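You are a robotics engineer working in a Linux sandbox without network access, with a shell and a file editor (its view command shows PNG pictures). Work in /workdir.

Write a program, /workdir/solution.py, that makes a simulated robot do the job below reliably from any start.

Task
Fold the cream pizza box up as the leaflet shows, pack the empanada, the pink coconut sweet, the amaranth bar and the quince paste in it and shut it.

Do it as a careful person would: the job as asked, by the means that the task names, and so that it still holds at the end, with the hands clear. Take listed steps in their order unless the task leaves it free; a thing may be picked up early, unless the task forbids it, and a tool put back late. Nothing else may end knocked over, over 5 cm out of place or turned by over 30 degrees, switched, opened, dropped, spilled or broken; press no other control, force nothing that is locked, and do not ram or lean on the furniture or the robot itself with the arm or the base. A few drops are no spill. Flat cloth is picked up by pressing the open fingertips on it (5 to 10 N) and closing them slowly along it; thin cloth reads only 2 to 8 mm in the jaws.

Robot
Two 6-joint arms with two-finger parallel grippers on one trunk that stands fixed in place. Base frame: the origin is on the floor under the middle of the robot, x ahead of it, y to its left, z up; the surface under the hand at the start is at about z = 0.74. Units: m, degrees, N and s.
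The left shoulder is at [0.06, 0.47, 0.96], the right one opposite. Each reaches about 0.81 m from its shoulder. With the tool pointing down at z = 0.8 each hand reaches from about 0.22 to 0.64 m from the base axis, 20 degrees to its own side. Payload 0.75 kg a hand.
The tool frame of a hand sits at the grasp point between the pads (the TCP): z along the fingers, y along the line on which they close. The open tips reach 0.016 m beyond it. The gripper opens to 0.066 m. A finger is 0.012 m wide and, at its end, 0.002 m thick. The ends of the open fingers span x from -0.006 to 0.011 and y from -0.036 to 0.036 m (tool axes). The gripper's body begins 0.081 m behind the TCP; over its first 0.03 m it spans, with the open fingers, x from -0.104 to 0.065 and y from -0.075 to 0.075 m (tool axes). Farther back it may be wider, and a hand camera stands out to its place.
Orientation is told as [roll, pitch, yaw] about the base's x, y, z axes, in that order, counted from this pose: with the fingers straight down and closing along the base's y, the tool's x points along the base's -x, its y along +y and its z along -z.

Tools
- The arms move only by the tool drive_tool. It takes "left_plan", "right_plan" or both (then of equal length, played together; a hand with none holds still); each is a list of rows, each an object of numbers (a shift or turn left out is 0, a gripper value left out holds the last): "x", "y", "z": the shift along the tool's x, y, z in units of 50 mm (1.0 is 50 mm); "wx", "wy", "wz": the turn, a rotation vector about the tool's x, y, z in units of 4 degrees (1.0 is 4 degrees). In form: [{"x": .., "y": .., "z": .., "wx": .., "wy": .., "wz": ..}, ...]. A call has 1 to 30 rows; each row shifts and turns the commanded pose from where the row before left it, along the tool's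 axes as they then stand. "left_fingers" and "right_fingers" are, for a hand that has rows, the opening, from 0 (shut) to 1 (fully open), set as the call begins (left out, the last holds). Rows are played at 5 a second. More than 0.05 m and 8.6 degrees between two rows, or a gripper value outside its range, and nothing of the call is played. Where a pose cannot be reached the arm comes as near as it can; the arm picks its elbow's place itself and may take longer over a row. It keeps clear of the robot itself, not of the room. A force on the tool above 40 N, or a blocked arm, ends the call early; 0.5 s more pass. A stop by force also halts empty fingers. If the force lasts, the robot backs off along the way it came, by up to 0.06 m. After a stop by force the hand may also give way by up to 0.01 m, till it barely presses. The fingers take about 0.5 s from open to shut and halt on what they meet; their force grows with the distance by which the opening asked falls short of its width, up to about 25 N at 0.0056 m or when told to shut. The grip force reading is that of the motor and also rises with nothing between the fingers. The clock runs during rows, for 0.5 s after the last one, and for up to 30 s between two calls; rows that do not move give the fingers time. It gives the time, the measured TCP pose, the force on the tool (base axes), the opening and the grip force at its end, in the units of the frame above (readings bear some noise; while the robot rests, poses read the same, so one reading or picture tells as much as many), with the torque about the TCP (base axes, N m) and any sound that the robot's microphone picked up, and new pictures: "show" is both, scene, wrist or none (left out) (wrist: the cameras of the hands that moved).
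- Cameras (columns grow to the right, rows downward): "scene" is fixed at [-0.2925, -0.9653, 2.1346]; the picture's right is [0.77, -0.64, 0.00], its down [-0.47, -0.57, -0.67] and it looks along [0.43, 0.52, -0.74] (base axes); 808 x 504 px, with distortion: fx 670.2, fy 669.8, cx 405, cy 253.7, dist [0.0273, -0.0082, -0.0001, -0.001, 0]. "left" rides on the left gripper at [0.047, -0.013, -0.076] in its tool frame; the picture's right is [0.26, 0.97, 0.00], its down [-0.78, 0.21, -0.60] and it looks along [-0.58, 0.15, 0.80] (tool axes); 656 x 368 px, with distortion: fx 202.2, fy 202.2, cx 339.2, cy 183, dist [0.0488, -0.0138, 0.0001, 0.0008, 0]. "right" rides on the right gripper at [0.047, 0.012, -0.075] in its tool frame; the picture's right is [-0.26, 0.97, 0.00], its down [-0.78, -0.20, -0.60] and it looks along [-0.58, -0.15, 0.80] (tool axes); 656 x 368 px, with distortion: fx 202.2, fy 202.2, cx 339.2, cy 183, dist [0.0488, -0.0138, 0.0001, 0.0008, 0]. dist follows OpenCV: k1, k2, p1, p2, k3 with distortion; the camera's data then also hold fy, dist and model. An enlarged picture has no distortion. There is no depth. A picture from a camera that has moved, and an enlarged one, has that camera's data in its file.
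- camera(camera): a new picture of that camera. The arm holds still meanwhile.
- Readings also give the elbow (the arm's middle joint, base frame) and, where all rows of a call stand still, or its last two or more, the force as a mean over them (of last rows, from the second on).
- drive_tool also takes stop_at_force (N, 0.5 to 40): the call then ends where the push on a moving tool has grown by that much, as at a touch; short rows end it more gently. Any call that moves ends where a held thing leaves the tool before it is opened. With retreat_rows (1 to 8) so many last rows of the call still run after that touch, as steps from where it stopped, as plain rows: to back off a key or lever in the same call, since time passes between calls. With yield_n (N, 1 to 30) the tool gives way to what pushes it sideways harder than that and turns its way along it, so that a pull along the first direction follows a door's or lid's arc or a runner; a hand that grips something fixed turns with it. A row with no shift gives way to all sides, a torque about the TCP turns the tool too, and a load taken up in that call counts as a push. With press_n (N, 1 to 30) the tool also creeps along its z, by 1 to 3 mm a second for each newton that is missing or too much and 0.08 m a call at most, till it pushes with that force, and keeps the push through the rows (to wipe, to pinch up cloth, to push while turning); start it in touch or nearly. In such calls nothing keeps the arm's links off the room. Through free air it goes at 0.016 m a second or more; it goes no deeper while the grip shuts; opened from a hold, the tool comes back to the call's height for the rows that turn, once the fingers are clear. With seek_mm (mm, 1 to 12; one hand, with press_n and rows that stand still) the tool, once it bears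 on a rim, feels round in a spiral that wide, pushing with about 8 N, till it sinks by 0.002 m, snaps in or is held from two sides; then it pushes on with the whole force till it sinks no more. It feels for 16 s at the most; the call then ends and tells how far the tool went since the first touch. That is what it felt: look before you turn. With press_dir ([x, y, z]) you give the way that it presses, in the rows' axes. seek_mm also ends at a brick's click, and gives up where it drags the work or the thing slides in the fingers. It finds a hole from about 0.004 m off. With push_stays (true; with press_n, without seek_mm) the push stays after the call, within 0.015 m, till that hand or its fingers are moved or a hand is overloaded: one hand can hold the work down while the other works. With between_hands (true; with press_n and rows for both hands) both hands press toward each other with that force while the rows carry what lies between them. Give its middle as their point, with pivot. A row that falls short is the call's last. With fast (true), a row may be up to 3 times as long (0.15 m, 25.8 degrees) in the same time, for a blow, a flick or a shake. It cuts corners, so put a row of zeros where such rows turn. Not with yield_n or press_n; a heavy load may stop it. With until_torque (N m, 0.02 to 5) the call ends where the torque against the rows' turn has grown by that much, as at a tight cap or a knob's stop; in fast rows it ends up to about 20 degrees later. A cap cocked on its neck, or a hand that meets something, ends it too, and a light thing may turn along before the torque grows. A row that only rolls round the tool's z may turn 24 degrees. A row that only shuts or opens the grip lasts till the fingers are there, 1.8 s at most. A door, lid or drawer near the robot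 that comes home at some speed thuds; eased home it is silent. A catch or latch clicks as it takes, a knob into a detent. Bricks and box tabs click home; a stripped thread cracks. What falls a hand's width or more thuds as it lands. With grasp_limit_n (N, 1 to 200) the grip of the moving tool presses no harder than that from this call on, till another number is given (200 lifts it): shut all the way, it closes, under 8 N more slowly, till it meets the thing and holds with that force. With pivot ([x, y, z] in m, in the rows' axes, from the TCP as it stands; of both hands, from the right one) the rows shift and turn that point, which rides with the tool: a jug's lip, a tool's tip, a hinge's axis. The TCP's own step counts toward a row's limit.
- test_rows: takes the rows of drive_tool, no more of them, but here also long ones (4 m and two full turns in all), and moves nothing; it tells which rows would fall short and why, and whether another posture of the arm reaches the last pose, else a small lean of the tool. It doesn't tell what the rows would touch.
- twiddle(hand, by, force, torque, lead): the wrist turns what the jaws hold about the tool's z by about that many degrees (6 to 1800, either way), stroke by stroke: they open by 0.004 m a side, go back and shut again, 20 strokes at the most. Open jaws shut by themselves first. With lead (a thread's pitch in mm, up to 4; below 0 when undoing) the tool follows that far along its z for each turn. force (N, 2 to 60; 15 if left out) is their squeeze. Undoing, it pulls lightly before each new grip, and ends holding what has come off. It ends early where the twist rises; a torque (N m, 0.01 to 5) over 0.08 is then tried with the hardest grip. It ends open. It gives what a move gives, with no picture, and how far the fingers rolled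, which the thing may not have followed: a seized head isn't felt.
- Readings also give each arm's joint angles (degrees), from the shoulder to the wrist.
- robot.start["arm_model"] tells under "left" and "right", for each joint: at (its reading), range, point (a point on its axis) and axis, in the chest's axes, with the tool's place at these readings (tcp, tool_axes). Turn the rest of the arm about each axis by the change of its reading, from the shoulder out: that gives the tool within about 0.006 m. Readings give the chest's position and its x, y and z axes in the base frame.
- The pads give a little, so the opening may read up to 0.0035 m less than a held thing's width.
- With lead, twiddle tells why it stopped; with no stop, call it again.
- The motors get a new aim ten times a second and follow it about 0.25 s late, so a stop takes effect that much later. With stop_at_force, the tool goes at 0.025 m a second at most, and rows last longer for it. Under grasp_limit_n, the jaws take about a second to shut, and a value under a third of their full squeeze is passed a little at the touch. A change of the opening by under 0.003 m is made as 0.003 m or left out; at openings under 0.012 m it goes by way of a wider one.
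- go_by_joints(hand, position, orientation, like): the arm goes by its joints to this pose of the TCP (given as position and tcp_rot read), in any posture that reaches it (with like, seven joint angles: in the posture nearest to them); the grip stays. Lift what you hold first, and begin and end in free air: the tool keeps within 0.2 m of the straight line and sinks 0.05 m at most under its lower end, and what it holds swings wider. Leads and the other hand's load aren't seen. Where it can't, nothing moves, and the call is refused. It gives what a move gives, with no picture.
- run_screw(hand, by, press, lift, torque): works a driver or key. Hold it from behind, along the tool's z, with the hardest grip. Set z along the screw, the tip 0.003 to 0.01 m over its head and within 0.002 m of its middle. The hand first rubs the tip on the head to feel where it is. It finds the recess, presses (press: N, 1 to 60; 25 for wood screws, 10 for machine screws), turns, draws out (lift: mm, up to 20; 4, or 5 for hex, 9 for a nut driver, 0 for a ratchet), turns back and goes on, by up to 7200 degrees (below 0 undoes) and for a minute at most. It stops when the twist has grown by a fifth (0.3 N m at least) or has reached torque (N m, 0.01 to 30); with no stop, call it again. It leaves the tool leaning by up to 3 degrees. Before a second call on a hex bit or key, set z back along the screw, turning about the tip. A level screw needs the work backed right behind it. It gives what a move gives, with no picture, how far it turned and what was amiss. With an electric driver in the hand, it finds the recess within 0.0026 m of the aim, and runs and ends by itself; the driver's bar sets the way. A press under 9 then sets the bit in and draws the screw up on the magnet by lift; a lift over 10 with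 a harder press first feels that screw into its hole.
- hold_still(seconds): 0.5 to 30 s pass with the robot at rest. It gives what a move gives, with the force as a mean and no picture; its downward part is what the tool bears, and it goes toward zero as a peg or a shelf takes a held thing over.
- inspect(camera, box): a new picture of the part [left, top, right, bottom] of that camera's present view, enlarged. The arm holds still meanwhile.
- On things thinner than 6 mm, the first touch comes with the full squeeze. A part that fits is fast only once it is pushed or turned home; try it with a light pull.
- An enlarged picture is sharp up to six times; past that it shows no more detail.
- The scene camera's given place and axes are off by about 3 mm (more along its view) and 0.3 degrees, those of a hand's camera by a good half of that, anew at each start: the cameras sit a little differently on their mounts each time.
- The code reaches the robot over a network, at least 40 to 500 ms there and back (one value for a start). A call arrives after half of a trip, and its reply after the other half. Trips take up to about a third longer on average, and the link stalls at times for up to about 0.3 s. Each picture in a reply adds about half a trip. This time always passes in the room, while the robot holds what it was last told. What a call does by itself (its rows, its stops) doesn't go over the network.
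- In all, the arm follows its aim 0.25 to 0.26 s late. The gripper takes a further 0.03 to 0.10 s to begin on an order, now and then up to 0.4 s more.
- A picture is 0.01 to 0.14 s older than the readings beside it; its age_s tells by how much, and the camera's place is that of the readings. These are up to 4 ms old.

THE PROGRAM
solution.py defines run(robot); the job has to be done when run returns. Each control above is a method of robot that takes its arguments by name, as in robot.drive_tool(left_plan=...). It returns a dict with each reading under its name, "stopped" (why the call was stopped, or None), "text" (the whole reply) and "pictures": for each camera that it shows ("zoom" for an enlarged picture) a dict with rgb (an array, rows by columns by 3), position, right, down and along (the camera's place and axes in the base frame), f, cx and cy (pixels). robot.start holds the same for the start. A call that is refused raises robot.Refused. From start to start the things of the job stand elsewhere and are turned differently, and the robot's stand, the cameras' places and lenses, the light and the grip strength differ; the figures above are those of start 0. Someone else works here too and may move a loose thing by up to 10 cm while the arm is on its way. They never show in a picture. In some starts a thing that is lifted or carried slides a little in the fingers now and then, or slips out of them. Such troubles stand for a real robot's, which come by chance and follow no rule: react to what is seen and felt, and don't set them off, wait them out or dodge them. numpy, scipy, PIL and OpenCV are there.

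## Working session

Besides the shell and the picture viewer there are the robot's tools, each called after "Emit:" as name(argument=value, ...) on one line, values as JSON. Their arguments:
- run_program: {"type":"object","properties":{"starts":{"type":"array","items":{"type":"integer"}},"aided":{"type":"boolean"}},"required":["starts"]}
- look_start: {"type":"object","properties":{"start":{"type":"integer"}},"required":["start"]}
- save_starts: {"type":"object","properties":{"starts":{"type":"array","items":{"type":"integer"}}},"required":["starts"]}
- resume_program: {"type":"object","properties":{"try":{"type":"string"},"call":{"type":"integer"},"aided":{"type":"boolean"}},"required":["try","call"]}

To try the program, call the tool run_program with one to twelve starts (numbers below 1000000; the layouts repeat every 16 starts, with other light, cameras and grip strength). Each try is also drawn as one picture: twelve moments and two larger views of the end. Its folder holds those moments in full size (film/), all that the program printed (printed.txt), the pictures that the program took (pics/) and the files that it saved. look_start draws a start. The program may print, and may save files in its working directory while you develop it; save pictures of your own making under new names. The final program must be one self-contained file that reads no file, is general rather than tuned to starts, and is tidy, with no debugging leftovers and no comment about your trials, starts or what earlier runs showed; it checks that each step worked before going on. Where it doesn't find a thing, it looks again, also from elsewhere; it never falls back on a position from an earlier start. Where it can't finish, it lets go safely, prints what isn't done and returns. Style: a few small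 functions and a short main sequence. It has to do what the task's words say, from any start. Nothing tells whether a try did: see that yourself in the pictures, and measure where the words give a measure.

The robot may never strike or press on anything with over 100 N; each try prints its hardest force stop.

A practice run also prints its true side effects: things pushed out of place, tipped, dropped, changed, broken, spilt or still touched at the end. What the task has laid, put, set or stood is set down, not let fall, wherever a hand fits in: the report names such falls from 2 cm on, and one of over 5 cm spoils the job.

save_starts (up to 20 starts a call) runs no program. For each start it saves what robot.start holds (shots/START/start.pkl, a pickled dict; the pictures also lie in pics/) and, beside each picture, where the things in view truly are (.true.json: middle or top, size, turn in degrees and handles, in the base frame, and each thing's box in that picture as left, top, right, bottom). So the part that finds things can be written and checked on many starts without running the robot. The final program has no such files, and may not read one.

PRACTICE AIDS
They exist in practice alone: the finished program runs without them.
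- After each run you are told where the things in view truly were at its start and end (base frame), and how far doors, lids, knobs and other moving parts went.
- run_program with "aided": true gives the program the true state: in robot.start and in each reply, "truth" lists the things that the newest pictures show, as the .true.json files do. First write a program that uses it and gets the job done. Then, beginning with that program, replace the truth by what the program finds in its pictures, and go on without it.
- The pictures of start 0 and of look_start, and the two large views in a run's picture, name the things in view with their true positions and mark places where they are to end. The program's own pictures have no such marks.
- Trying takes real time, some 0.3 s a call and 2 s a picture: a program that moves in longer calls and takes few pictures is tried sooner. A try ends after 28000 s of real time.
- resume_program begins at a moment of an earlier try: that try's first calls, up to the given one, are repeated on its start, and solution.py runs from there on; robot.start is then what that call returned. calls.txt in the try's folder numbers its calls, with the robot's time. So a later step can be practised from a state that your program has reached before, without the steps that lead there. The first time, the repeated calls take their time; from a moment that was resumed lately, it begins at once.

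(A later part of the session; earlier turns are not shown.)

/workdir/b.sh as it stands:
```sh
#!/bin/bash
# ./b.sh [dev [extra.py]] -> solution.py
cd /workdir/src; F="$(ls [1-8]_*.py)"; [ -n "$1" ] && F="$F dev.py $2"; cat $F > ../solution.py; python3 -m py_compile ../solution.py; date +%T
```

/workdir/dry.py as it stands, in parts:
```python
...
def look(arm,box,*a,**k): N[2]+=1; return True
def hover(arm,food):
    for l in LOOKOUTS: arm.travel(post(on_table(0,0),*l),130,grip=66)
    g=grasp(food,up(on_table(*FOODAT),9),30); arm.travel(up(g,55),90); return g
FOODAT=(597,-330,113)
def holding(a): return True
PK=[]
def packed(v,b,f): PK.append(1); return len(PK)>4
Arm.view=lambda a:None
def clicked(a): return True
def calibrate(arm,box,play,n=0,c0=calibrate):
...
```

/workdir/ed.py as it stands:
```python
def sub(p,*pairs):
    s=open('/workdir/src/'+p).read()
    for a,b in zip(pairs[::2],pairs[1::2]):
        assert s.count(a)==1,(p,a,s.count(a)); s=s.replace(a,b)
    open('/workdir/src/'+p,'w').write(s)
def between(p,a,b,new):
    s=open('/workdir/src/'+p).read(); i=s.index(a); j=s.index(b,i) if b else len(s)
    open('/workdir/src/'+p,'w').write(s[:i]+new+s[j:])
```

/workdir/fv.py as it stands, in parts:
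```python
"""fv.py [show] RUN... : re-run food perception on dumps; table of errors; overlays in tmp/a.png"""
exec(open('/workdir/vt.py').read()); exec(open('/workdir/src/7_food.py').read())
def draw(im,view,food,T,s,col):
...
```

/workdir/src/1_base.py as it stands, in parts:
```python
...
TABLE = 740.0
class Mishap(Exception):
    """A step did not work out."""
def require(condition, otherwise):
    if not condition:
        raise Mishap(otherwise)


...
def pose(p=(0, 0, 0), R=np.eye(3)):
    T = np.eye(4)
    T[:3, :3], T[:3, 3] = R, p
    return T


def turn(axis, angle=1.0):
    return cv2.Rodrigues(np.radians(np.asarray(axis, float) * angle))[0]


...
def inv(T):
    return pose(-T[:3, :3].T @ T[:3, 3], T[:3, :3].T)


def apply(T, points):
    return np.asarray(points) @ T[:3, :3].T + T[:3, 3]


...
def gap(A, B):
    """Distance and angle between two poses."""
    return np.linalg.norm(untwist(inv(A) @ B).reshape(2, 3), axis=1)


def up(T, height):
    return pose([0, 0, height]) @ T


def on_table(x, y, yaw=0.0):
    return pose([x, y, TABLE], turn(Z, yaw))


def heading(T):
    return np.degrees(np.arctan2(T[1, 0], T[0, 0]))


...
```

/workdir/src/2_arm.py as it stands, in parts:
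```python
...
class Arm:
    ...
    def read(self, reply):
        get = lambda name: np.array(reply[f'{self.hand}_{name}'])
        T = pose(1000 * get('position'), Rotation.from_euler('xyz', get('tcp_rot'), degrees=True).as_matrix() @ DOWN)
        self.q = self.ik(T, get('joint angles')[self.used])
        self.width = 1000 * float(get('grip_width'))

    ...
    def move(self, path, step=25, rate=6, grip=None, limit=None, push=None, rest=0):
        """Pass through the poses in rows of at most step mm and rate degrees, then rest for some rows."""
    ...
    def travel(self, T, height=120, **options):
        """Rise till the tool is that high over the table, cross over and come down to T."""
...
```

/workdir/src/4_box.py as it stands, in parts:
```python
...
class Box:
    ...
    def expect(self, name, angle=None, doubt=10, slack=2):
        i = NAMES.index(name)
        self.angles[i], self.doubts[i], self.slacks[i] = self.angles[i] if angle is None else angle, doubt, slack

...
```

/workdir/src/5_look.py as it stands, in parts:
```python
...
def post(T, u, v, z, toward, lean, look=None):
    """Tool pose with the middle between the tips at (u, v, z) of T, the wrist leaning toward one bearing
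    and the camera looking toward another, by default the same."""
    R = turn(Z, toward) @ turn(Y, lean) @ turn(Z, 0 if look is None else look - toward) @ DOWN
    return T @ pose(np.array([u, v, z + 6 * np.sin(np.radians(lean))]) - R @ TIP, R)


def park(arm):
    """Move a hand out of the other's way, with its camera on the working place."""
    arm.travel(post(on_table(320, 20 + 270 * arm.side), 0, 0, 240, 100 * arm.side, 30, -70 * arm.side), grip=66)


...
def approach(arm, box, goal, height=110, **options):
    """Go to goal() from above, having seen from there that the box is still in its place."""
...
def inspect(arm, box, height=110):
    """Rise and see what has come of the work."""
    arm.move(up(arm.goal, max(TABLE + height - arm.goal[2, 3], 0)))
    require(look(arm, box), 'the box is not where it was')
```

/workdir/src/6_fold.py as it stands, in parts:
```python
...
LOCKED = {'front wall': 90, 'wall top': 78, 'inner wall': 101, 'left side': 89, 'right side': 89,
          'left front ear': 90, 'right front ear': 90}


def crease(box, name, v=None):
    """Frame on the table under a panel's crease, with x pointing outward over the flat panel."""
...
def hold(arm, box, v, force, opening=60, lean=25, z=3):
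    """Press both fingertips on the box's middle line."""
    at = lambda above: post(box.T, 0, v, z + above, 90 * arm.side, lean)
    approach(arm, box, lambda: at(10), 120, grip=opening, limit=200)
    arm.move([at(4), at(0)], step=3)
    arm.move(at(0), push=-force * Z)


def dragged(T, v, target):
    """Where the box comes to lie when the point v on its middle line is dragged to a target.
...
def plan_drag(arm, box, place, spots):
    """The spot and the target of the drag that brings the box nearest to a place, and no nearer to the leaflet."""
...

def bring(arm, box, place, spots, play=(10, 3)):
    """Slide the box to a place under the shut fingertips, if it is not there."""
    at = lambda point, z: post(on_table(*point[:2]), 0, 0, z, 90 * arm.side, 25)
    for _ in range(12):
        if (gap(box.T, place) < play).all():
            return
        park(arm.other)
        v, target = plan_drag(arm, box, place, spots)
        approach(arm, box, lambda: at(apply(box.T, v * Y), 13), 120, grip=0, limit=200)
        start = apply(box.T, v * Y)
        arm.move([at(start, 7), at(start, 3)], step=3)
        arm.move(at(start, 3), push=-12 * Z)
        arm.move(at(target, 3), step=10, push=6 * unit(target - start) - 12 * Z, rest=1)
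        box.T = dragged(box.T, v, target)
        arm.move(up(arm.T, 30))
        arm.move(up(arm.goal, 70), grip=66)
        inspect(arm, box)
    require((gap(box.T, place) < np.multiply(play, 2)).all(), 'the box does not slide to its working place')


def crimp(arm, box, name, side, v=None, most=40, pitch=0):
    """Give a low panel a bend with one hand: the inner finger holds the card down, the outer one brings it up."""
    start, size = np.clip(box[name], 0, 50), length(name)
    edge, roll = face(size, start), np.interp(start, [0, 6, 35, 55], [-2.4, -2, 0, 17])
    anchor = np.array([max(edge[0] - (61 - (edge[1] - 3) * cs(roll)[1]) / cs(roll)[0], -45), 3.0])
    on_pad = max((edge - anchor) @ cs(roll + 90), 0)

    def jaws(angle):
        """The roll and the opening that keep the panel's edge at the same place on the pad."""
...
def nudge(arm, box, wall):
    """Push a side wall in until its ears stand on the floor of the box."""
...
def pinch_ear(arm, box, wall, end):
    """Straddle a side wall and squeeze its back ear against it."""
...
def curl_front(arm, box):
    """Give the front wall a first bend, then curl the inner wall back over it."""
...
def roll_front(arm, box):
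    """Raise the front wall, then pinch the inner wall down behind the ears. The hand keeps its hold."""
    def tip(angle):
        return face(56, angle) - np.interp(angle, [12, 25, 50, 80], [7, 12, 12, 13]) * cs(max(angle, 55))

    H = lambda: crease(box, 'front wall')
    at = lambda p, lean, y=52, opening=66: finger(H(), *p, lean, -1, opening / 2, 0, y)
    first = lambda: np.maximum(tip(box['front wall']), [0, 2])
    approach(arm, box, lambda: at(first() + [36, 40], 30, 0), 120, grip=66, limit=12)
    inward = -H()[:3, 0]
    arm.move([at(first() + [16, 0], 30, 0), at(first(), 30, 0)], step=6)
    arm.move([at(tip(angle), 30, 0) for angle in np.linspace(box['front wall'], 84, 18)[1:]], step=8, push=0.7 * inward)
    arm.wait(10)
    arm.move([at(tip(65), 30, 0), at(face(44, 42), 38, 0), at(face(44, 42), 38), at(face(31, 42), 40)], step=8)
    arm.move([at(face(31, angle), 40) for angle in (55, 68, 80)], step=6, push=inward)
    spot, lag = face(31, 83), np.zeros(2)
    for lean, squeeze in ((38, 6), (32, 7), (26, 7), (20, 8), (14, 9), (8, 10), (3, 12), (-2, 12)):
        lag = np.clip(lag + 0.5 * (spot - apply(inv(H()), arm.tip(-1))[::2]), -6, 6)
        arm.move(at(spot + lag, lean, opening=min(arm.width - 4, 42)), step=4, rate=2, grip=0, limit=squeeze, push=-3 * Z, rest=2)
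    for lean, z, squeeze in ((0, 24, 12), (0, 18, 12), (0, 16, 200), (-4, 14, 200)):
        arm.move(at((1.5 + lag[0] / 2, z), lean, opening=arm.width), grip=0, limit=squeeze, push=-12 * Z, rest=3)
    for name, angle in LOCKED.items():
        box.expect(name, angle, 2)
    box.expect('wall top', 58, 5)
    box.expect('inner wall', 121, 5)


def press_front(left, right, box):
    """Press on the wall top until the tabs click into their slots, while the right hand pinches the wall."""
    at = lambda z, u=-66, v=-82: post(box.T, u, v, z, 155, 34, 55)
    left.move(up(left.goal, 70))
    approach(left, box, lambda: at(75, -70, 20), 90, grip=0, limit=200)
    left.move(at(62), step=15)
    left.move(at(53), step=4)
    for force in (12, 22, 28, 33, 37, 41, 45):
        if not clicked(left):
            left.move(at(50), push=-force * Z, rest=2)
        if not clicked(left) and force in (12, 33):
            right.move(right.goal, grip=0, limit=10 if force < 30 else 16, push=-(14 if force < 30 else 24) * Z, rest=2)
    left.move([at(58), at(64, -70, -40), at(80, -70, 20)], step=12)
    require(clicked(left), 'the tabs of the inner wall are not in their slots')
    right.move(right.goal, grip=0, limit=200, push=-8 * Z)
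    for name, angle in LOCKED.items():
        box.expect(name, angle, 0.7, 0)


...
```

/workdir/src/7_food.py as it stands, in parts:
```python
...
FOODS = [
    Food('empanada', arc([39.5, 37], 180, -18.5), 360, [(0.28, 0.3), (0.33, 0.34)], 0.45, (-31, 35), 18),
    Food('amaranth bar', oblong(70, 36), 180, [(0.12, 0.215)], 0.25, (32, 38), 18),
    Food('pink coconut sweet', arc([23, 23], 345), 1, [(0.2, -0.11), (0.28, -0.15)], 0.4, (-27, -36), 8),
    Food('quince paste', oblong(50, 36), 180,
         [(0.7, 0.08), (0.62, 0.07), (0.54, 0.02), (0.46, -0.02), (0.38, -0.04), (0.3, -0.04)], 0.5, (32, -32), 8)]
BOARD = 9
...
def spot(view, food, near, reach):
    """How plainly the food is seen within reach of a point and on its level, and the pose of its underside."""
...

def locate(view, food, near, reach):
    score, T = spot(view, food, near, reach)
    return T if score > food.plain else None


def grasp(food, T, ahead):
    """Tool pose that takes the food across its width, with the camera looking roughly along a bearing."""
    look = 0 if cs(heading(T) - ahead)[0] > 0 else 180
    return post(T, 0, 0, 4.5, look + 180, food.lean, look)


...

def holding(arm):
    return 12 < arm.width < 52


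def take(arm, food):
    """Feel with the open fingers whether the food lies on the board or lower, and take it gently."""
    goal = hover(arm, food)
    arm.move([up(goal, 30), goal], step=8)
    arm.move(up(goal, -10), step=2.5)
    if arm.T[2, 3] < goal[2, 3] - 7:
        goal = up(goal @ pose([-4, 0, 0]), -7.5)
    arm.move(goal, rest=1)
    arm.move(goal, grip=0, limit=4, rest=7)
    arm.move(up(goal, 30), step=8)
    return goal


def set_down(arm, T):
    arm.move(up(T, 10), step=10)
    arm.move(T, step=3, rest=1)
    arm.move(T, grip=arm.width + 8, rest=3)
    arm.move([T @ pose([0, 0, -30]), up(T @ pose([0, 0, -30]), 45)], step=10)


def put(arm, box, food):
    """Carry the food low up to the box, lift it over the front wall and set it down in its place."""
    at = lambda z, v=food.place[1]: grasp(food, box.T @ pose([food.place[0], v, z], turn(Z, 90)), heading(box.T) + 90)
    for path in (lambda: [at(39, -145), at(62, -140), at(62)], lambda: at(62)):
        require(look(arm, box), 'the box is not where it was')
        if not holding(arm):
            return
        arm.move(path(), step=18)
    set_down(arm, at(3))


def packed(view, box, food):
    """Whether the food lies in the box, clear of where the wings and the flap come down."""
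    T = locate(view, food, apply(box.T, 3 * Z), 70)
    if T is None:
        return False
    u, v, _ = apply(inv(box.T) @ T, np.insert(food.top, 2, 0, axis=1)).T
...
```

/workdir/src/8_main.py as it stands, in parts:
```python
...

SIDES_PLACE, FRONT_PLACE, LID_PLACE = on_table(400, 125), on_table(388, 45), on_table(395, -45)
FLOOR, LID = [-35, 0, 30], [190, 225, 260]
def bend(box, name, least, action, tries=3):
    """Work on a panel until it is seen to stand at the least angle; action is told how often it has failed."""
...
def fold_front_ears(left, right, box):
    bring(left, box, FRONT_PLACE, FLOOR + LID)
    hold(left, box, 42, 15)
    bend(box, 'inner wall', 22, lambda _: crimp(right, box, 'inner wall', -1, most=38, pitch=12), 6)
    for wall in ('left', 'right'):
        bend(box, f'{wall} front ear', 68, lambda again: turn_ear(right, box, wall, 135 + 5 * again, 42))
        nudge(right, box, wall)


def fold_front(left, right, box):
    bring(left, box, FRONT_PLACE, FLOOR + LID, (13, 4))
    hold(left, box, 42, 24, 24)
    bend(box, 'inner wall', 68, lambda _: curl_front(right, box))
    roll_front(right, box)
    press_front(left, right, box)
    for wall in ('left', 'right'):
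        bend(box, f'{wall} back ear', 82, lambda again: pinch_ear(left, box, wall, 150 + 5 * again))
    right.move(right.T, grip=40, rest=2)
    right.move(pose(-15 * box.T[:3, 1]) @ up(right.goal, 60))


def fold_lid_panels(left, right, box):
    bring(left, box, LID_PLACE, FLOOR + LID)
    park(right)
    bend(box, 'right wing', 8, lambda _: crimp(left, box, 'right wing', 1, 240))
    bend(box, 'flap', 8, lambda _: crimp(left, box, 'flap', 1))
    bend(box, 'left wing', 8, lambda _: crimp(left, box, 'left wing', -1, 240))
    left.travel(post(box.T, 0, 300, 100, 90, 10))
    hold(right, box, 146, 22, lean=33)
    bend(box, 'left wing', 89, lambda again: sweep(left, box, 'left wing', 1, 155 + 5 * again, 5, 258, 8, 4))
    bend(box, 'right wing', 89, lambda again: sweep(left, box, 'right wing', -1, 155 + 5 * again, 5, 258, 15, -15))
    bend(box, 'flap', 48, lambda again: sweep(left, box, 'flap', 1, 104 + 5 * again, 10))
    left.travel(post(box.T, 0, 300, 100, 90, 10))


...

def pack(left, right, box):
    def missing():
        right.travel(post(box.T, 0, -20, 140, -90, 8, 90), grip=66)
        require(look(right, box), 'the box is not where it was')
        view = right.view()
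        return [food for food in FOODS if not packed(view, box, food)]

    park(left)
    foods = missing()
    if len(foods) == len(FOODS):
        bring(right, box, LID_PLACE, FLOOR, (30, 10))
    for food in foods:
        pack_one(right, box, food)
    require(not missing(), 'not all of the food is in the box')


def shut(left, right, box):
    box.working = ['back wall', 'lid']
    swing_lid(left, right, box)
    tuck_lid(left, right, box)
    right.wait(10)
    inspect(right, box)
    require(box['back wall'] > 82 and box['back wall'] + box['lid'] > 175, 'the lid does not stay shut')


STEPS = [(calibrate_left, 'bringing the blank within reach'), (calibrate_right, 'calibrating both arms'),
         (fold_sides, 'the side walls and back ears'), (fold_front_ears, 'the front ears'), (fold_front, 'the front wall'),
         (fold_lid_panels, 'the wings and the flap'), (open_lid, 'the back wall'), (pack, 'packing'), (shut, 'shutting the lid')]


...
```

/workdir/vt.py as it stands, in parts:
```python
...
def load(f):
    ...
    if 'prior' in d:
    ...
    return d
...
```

View /workdir/tmp/a.png

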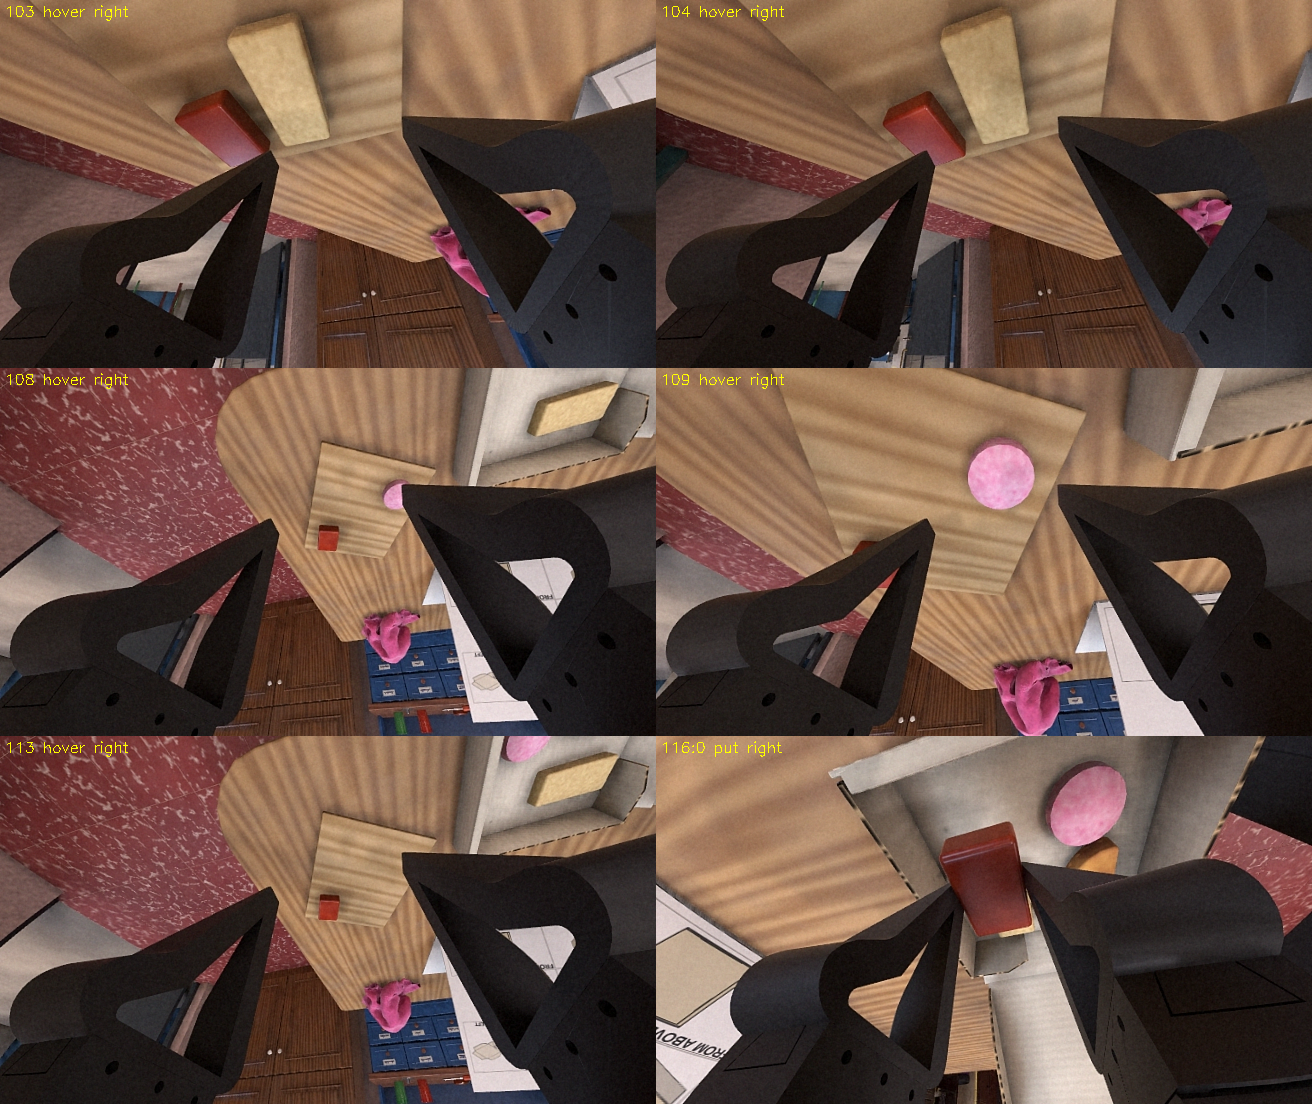

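```bash
cd /workdir && cat > tmp/e.py <<'E'
from ed import *
between('6_fold', 'def bring(', 'def crimp(', '''def bring(arm, box, place, spots, play=(8, 3)):
    """Slide the box to a place under the shut fingertips, if it is not there."""
    at = lambda point, z: post(on_table(*point[:2]), 0, 0, z, 90 * arm.side, 25)
    for _ in range(10):
        if (gap(box.T, place) < play).all():
            return
        park(arm.other)
        v, target = plan_drag(arm, box, place, spots)
        approach(arm, box, lambda: at(apply(box.T, v * Y), 13), 120, grip=0, limit=200)
        start, aim = apply(box.T, v * Y), target
        arm.move([at(start, 7), at(start, 3)], step=3)
        arm.move(at(start, 3), push=-20 * Z)
        offset = (start - arm.T[:3, 3]) * [1, 1, 0]
        for _ in range(2):
            arm.move(at(aim, 3), step=10, push=-20 * Z, rest=1)
            reached = np.r_[(arm.T[:3, 3] + offset)[:2], TABLE]
            aim = aim + np.clip(target - reached, -10, 10)
        box.T = dragged(box.T, v, reached)
        arm.move(up(arm.T, 30))
        arm.move(up(arm.goal, 70), grip=66)
        inspect(arm, box)
    require((gap(box.T, place) < np.multiply(play, 2)).all(), 'the box does not slide to its working place')


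''')
sub('6_fold', '''    require(clicked(left), 'the tabs of the inner wall are not in their slots')
    right.move(right.goal, grip=0, limit=200, push=-8 * Z)
''', '''    require(clicked(left), 'the tabs of the inner wall are not in their slots')
    right.move(right.T, grip=40, rest=2)
    right.move(pose(-15 * box.T[:3, 1]) @ up(right.goal, 60))
''', "y=52, opening=66", "y=49, opening=66",
"""          'left front ear': 90, 'right front ear': 90}
""", """          'left front ear': 90, 'right front ear': 90}
SPRUNG = {'front wall': 48, 'wall top': 22, 'inner wall': 86, 'left side': 84, 'right side': 84,
          'left front ear': 78, 'right front ear': 78}
""")
between('7_food', 'def locate(', 'def grasp(', '''def locate(view, food, near, reach):
    """The food's pose, if it is plainly seen or fairly well seen just where it was expected."""
    score, T = spot(view, food, near, reach)
    return T if score > food.plain * (0.6 if np.linalg.norm(T[:3, 3] - near) < 12 else 1) else None


''')
s=open('src/7_food.py').read(); s=s[:s.index('def holding(')]+'''def holding(arm):
    return 12 < arm.width < 58


def take(arm, food):
    """Feel with the open fingers whether the food lies on the board or lower, and take it gently."""
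    goal = hover(arm, food)
    arm.move([up(goal, 30), goal], step=8)
    arm.move(up(goal, -10), step=2.5)
    if arm.T[2, 3] < goal[2, 3] - 7:
        goal = up(goal @ pose([-4, 0, 0]), -7.5)
    arm.move(goal, rest=1)
    arm.move(goal, grip=0, limit=4, rest=7)
    arm.move(up(goal, 30), step=8)
    return goal


def set_down(arm, T):
    arm.move(up(T, 10), step=10)
    arm.move(T, step=3, rest=1)
    arm.move(T, grip=arm.width + 8, rest=3)
    arm.move([T @ pose([0, 0, -30]), up(T @ pose([0, 0, -30]), 45)], step=10)


def place(box, food, z=3):
    return box.T @ pose([*food.place, z], turn(Z, 90))


def put(arm, box, food):
    """Carry the food low up to the box, lift it over the front wall, see how it sits in the fingers and set it down."""
    at = lambda z, v=food.place[1]: grasp(food, place(box, food, z) @ pose((v - food.place[1]) * X), heading(box.T) + 90)
    if look(arm, box) and apply(inv(box.T), arm.T[:3, 3])[1] < -140:
        path = [at(39, -145), at(62, -140), at(62)]
    else:
        path = [up(arm.goal, at(62)[2, 3] - arm.goal[2, 3]), at(62)]
    if holding(arm):
        arm.move(path, step=18)
        require(look(arm, box), 'the box is not where it was')
        arm.move(at(62), step=18)
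    if holding(arm):
        above = place(box, food, 62)[:3, 3]
        seen = locate(arm.view(), food, above, 24)
        shift = pose(np.zeros(3) if seen is None else above - seen[:3, 3] + (arm.T - arm.goal)[:3, 3] * [1, 1, 0])
        arm.move(shift @ at(62))
        set_down(arm, shift @ at(3))


def packed(view, box, food):
    """Whether the food lies in the box, clear of the wings, the flap and the places of the food that follows."""
    outline = lambda each, T: apply(inv(box.T) @ T, np.insert(each.top, 2, 0, axis=1))[:, :2].astype(np.float32)
    T = locate(view, food, place(box, food)[:3, 3], 110)
    if T is None:
        return False
    later = FOODS[[each.name for each in FOODS].index(food.name) + 1:]
    overlaps = [cv2.intersectConvexConvex(outline(food, T), outline(each, place(box, each)))[0] for each in later]
    u, v = outline(food, T).T
    return np.abs(u).max() < 72 and -70 < v.min() and v.max() < 88 and sum(overlaps) < 30


def missing(arm, box, foods):
    """Which of these foods are not seen to be packed from any of several places."""
    for stance in ((0, -20, 140, -90, 8, 90), (35, -35, 90, -90, 8, 90), (-30, 0, 110, -90, 18, 90)):
        if foods:
            arm.travel(post(box.T, *stance), grip=66)
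            require(look(arm, box), 'the box is not where it was')
            view = arm.view()
            foods = [food for food in foods if not packed(view, box, food)]
    return foods


def pack_one(arm, box, food):
    for _ in range(4):
        taken = take(arm, food)
        try:
            put(arm, box, food)
        except Mishap:
            if holding(arm):
                arm.travel(up(taken, 30), 90)
                set_down(arm, taken)
            raise
        if packed(arm.view(), box, food) or not missing(arm, box, [food]):
            return
    raise Mishap(f'the {food.name} is not in the box')


'''
open('src/7_food.py','w').write(s)
sub('7_food', "0.5, (32, -32), 8)]", "0.5, (32, -35), 8)]")
between('8_main', 'def fold_front(', 'def fold_lid_panels(', '''def fold_front(left, right, box):
    if clicked(left):
        return
    bring(left, box, FRONT_PLACE, FLOOR + LID, (10, 4))
    hold(left, box, 42, 24, 24)
    bend(box, 'inner wall', 68, lambda _: curl_front(right, box))
    try:
        roll_front(right, box)
        press_front(left, right, box)
    finally:
        for name, angle in (LOCKED if clicked(left) else SPRUNG).items():
            box.expect(name, angle, *((0.7, 0) if clicked(left) else (6, 2)))


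def fold_back_ears(left, right, box):
    bring(left, box, FRONT_PLACE, FLOOR + LID, (20, 6))
    hold(right, box, -10, 20)
    for wall in ('left', 'right'):
        bend(box, f'{wall} back ear', 82, lambda again: pinch_ear(left, box, wall, 150 + 5 * again))


''')
sub('6_fold', '''    for name, angle in LOCKED.items():
        box.expect(name, angle, 0.7, 0)
''','')
between('8_main', 'def pack(', 'def shut(', '''def pack(left, right, box):
    park(left)
    foods = missing(right, box, FOODS)
    if len(foods) == len(FOODS):
        bring(right, box, LID_PLACE, FLOOR, (30, 10))
    for food in foods:
        pack_one(right, box, food)
    require(not missing(right, box, FOODS), 'not all of the food is in the box')


''')
sub('8_main', "on_table(388, 45)", "on_table(385, 45)", "(fold_front, 'the front wall'),\n         (fold_lid_panels, 'the wings and the flap'), (open_lid, 'the back wall'), (pack", "(fold_front, 'the front wall'),\n         (fold_back_ears, 'squaring the back ears'), (fold_lid_panels, 'the wings and the flap'), (open_lid, 'the back wall'),\n         (pack")
sub('8_main', '''    hold(left, box, 42, 15)
''','''    hold(left, box, 42, 15)
    for wall in ('left', 'right'):
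        box.expect(f'{wall} back ear', 68, 6)
''')
E
cat ed.py; python3 tmp/e.py && sed -i 's/^def clicked(a): return True/CL=[]\ndef clicked(a): return bool(CL)\npf0=press_front\ndef press_front(*a): CL.append(1); pf0(*a)\ndef locate(*a): return None/; s/return len(PK)>4/return len(PK)>12/' dry.py && python3 dry.py
```

```text
def sub(p,*pairs):
    s=open('/workdir/src/'+p).read()
    for a,b in zip(pairs[::2],pairs[1::2]):
        assert s.count(a)==1,(p,a,s.count(a)); s=s.replace(a,b)
    open('/workdir/src/'+p,'w').write(s)
def between(p,a,b,new):
    s=open('/workdir/src/'+p).read(); i=s.index(a); j=s.index(b,i) if b else len(s)
    open('/workdir/src/'+p,'w').write(s[:i]+new+s[j:])Traceback (most recent call last):
  File "/workdir/tmp/e.py", line 2, in <module>
    between('6_fold', 'def bring(', 'def crimp(', '''def bring(arm, box, place, spots, play=(8, 3)):
    ~~~~~~~^^^^^^^^^^^^^^^^^^^^^^^^^^^^^^^^^^^^^^^^^^^^^^^^^^^^^^^^^^^^^^^^^^^^^^^^^^^^^^^^^^^^^^^^^
        """Slide the box to a place under the shut fingertips, if it is not there."""
        ^^^^^^^^^^^^^^^^^^^^^^^^^^^^^^^^^^^^^^^^^^^^^^^^^^^^^^^^^^^^^^^^^^^^^^^^^^^^^
    ...<21 lines>...
    
    
    ''')
    ^^^^
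  File "/workdir/ed.py", line 7, in between
    s=open('/workdir/src/'+p).read(); i=s.index(a); j=s.index(b,i) if b else len(s)
      ~~~~^^^^^^^^^^^^^^^^^^^
FileNotFoundError: [Errno 2] No such file or directory: '/workdir/src/6_fold'
```

```bash
cd /workdir && sed -i "s#^def sub(p,\*pairs):#def sub(p,*pairs):\n    p=p if p.endswith('.py') else p+'.py'#; s#^def between(p,a,b,new):#def between(p,a,b,new):\n    p=p if p.endswith('.py') else p+'.py'#" ed.py && sed -i 's/def place(box/def seat(box/; s/place(box, /seat(box, /g' tmp/e.py && PYTHONPATH=. python3 tmp/e.py && sed -i 's/^def clicked(a): return True/CL=[]\ndef clicked(a): return bool(CL)\npf0=press_front\ndef press_front(*a): CL.append(1); pf0(*a)\ndef locate(*a): return None/; s/return len(PK)>4/return len(PK)>12/' dry.py && python3 dry.py
```

```text
calibrate:43<calibrate_left:19 l -reach=-570
sweep:145<fold_sides:41 l platf=17
sweep:146<fold_sides:41 l platf=14
sweep:160<fold_sides:41 apart=35
sweep:145<fold_sides:42 l -reach=-579
sweep:146<fold_sides:42 l -reach=-574
crimp:122<fold_front_ears:52 r low=40; r -reach=-574
nudge:193<fold_front_ears:55 r -reach=-575
nudge:194<fold_front_ears:55 r -reach=-573
nudge:195<fold_front_ears:55 r -reach=-570
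curl_front:228<fold_front:63 r -reach=-573
roll_front:260<fold_front:65 r -reach=-579; apart=35
roll_front:262<fold_front:65 r -reach=-588; apart=27
press_front:272<fold_front:66 apart=29
press_front:283<fold_front:66 r -reach=-588
press_front:284<fold_front:66 r -reach=-585
hold:40<fold_back_ears:74 r -reach=-585; apart=20
hold:41<fold_back_ears:74 apart=35
pinch_ear:207<fold_back_ears:76 apart=24
pinch_ear:212<fold_back_ears:76 apart=34
hold:40<fold_lid_panels:86 r -reach=-566
hold:41<fold_lid_panels:86 r low=41
hold:42<fold_lid_panels:86 r low=41
sweep:146<fold_lid_panels:87 l platf=20
hold:40<open_lid:97 r -reach=-566
lift_lid:306<open_lid:98 l -reach=-580
lift_lid:308<open_lid:98 l -reach=-568
take:85<pack_one:151<pack:109 r -reach=-571
take:86<pack_one:151<pack:109 r -reach=-570
take:87<pack_one:151<pack:109 r -reach=-568
take:90<pack_one:151<pack:109 r -reach=-567
take:91<pack_one:151<pack:109 r -reach=-567
take:92<pack_one:151<pack:109 r -reach=-567
swing_lid:350<shut:115 l card=1
tuck_lid:370<shut:116 apart=35
moves, rows, looks [461, 3585, 91]
```

```bash
cd /workdir && cat > tmp/e.py <<'E'
from ed import *
between('8_main', 'def fold_front(', 'def fold_lid_panels(', '''def fold_front(left, right, box):
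    if clicked(left):
        return
    bring(left, box, ROLL_PLACE, FLOOR + LID)
    hold(left, box, 42, 24, 24)
    try:
        roll_front(right, box)
        press_front(left, right, box)
    finally:
        for name, angle in (LOCKED if clicked(left) else SPRUNG).items():
            box.expect(name, angle, *((0.7, 0) if clicked(left) else (6, 2)))


def fold_back_ears(left, right, box):
    bring(left, box, ROLL_PLACE, FLOOR + LID, (20, 6))
    left.travel(post(box.T, -40, 160, 100, 90, 20), 90)
    hold(right, box, -8, 20, lean=35)
    for wall in ('left', 'right'):
        bend(box, f'{wall} back ear', 82, lambda again: pinch_ear(left, box, wall, 150 + 5 * again))


''')
sub('8_main', '''        nudge(right, box, wall)
''','''        nudge(right, box, wall)
    hold(left, box, 42, 24, 24)
    bend(box, 'inner wall', 68, lambda _: curl_front(right, box))
''', "SIDES_PLACE, FRONT_PLACE, LID_PLACE = on_table(400, 125), on_table(385, 45), on_table(395, -45)",
"SIDES_PLACE, FRONT_PLACE, ROLL_PLACE, LID_PLACE = on_table(400, 125), on_table(385, 45), on_table(385, 20), on_table(395, -45)")
sub('6_fold', "y=49, opening=66", "y=52, opening=66")
E
PYTHONPATH=. python3 tmp/e.py && python3 dry.py | grep -E "front|back_ears"; python3 - <<'E'
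import pickle,numpy as np
m=pickle.load(open('/workdir/shots/1/start.pkl','rb'))['arm_model']['right']
p=np.array(m['point']); print(p.round(3), m['range'], np.linalg.norm(np.diff(p,axis=0),axis=1))
E
```

```text
crimp:122<fold_front_ears:52 r low=40; r -reach=-574
nudge:193<fold_front_ears:55 r -reach=-575
nudge:194<fold_front_ears:55 r -reach=-573
nudge:195<fold_front_ears:55 r -reach=-570
curl_front:228<fold_front_ears:57 r -reach=-573
roll_front:260<fold_front:66 apart=36
roll_front:262<fold_front:66 apart=27; r -reach=-565
press_front:272<fold_front:67 apart=29
press_front:275<fold_front:67 l platf=19
press_front:283<fold_front:67 r -reach=-565
hold:41<fold_back_ears:76 r low=35
hold:42<fold_back_ears:76 r low=35
[[ 0.06  -0.47  -0.048]
 [ 0.06  -0.47   0.   ]
 [ 0.06  -0.47   0.   ]
 [ 0.118 -0.442  0.299]
 [ 0.292 -0.36   0.245]
 [ 0.379 -0.319  0.217]
 [ 0.378 -0.32   0.113]] [[-175.0, 175.0], [-104.0, 70.0], [0.0, 0.0], [2.0, 178.0], [-175.0, 175.0], [-105.0, 126.0], [-175.0, 175.0]] [0.0481     0.         0.30586948 0.20002645 0.09994919 0.10480506]
```

```bash
cd /workdir && sed -i 's/hold(right, box, -8, 20, lean=35)/hold(right, box, -8, 20, lean=32)/' src/8_main.py && sed -i 's/^RESCUE, RESCUE_FOOD, STOP, MISHAPS = .*/RESCUE, RESCUE_FOOD, STOP, MISHAPS = False, False, None, 2/' src/dev.py && python3 dry.py | grep back_ears; ./b.sh dev
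```

```text
hold:41<fold_back_ears:76 r low=43
hold:42<fold_back_ears:76 r low=43
19:58:46
```

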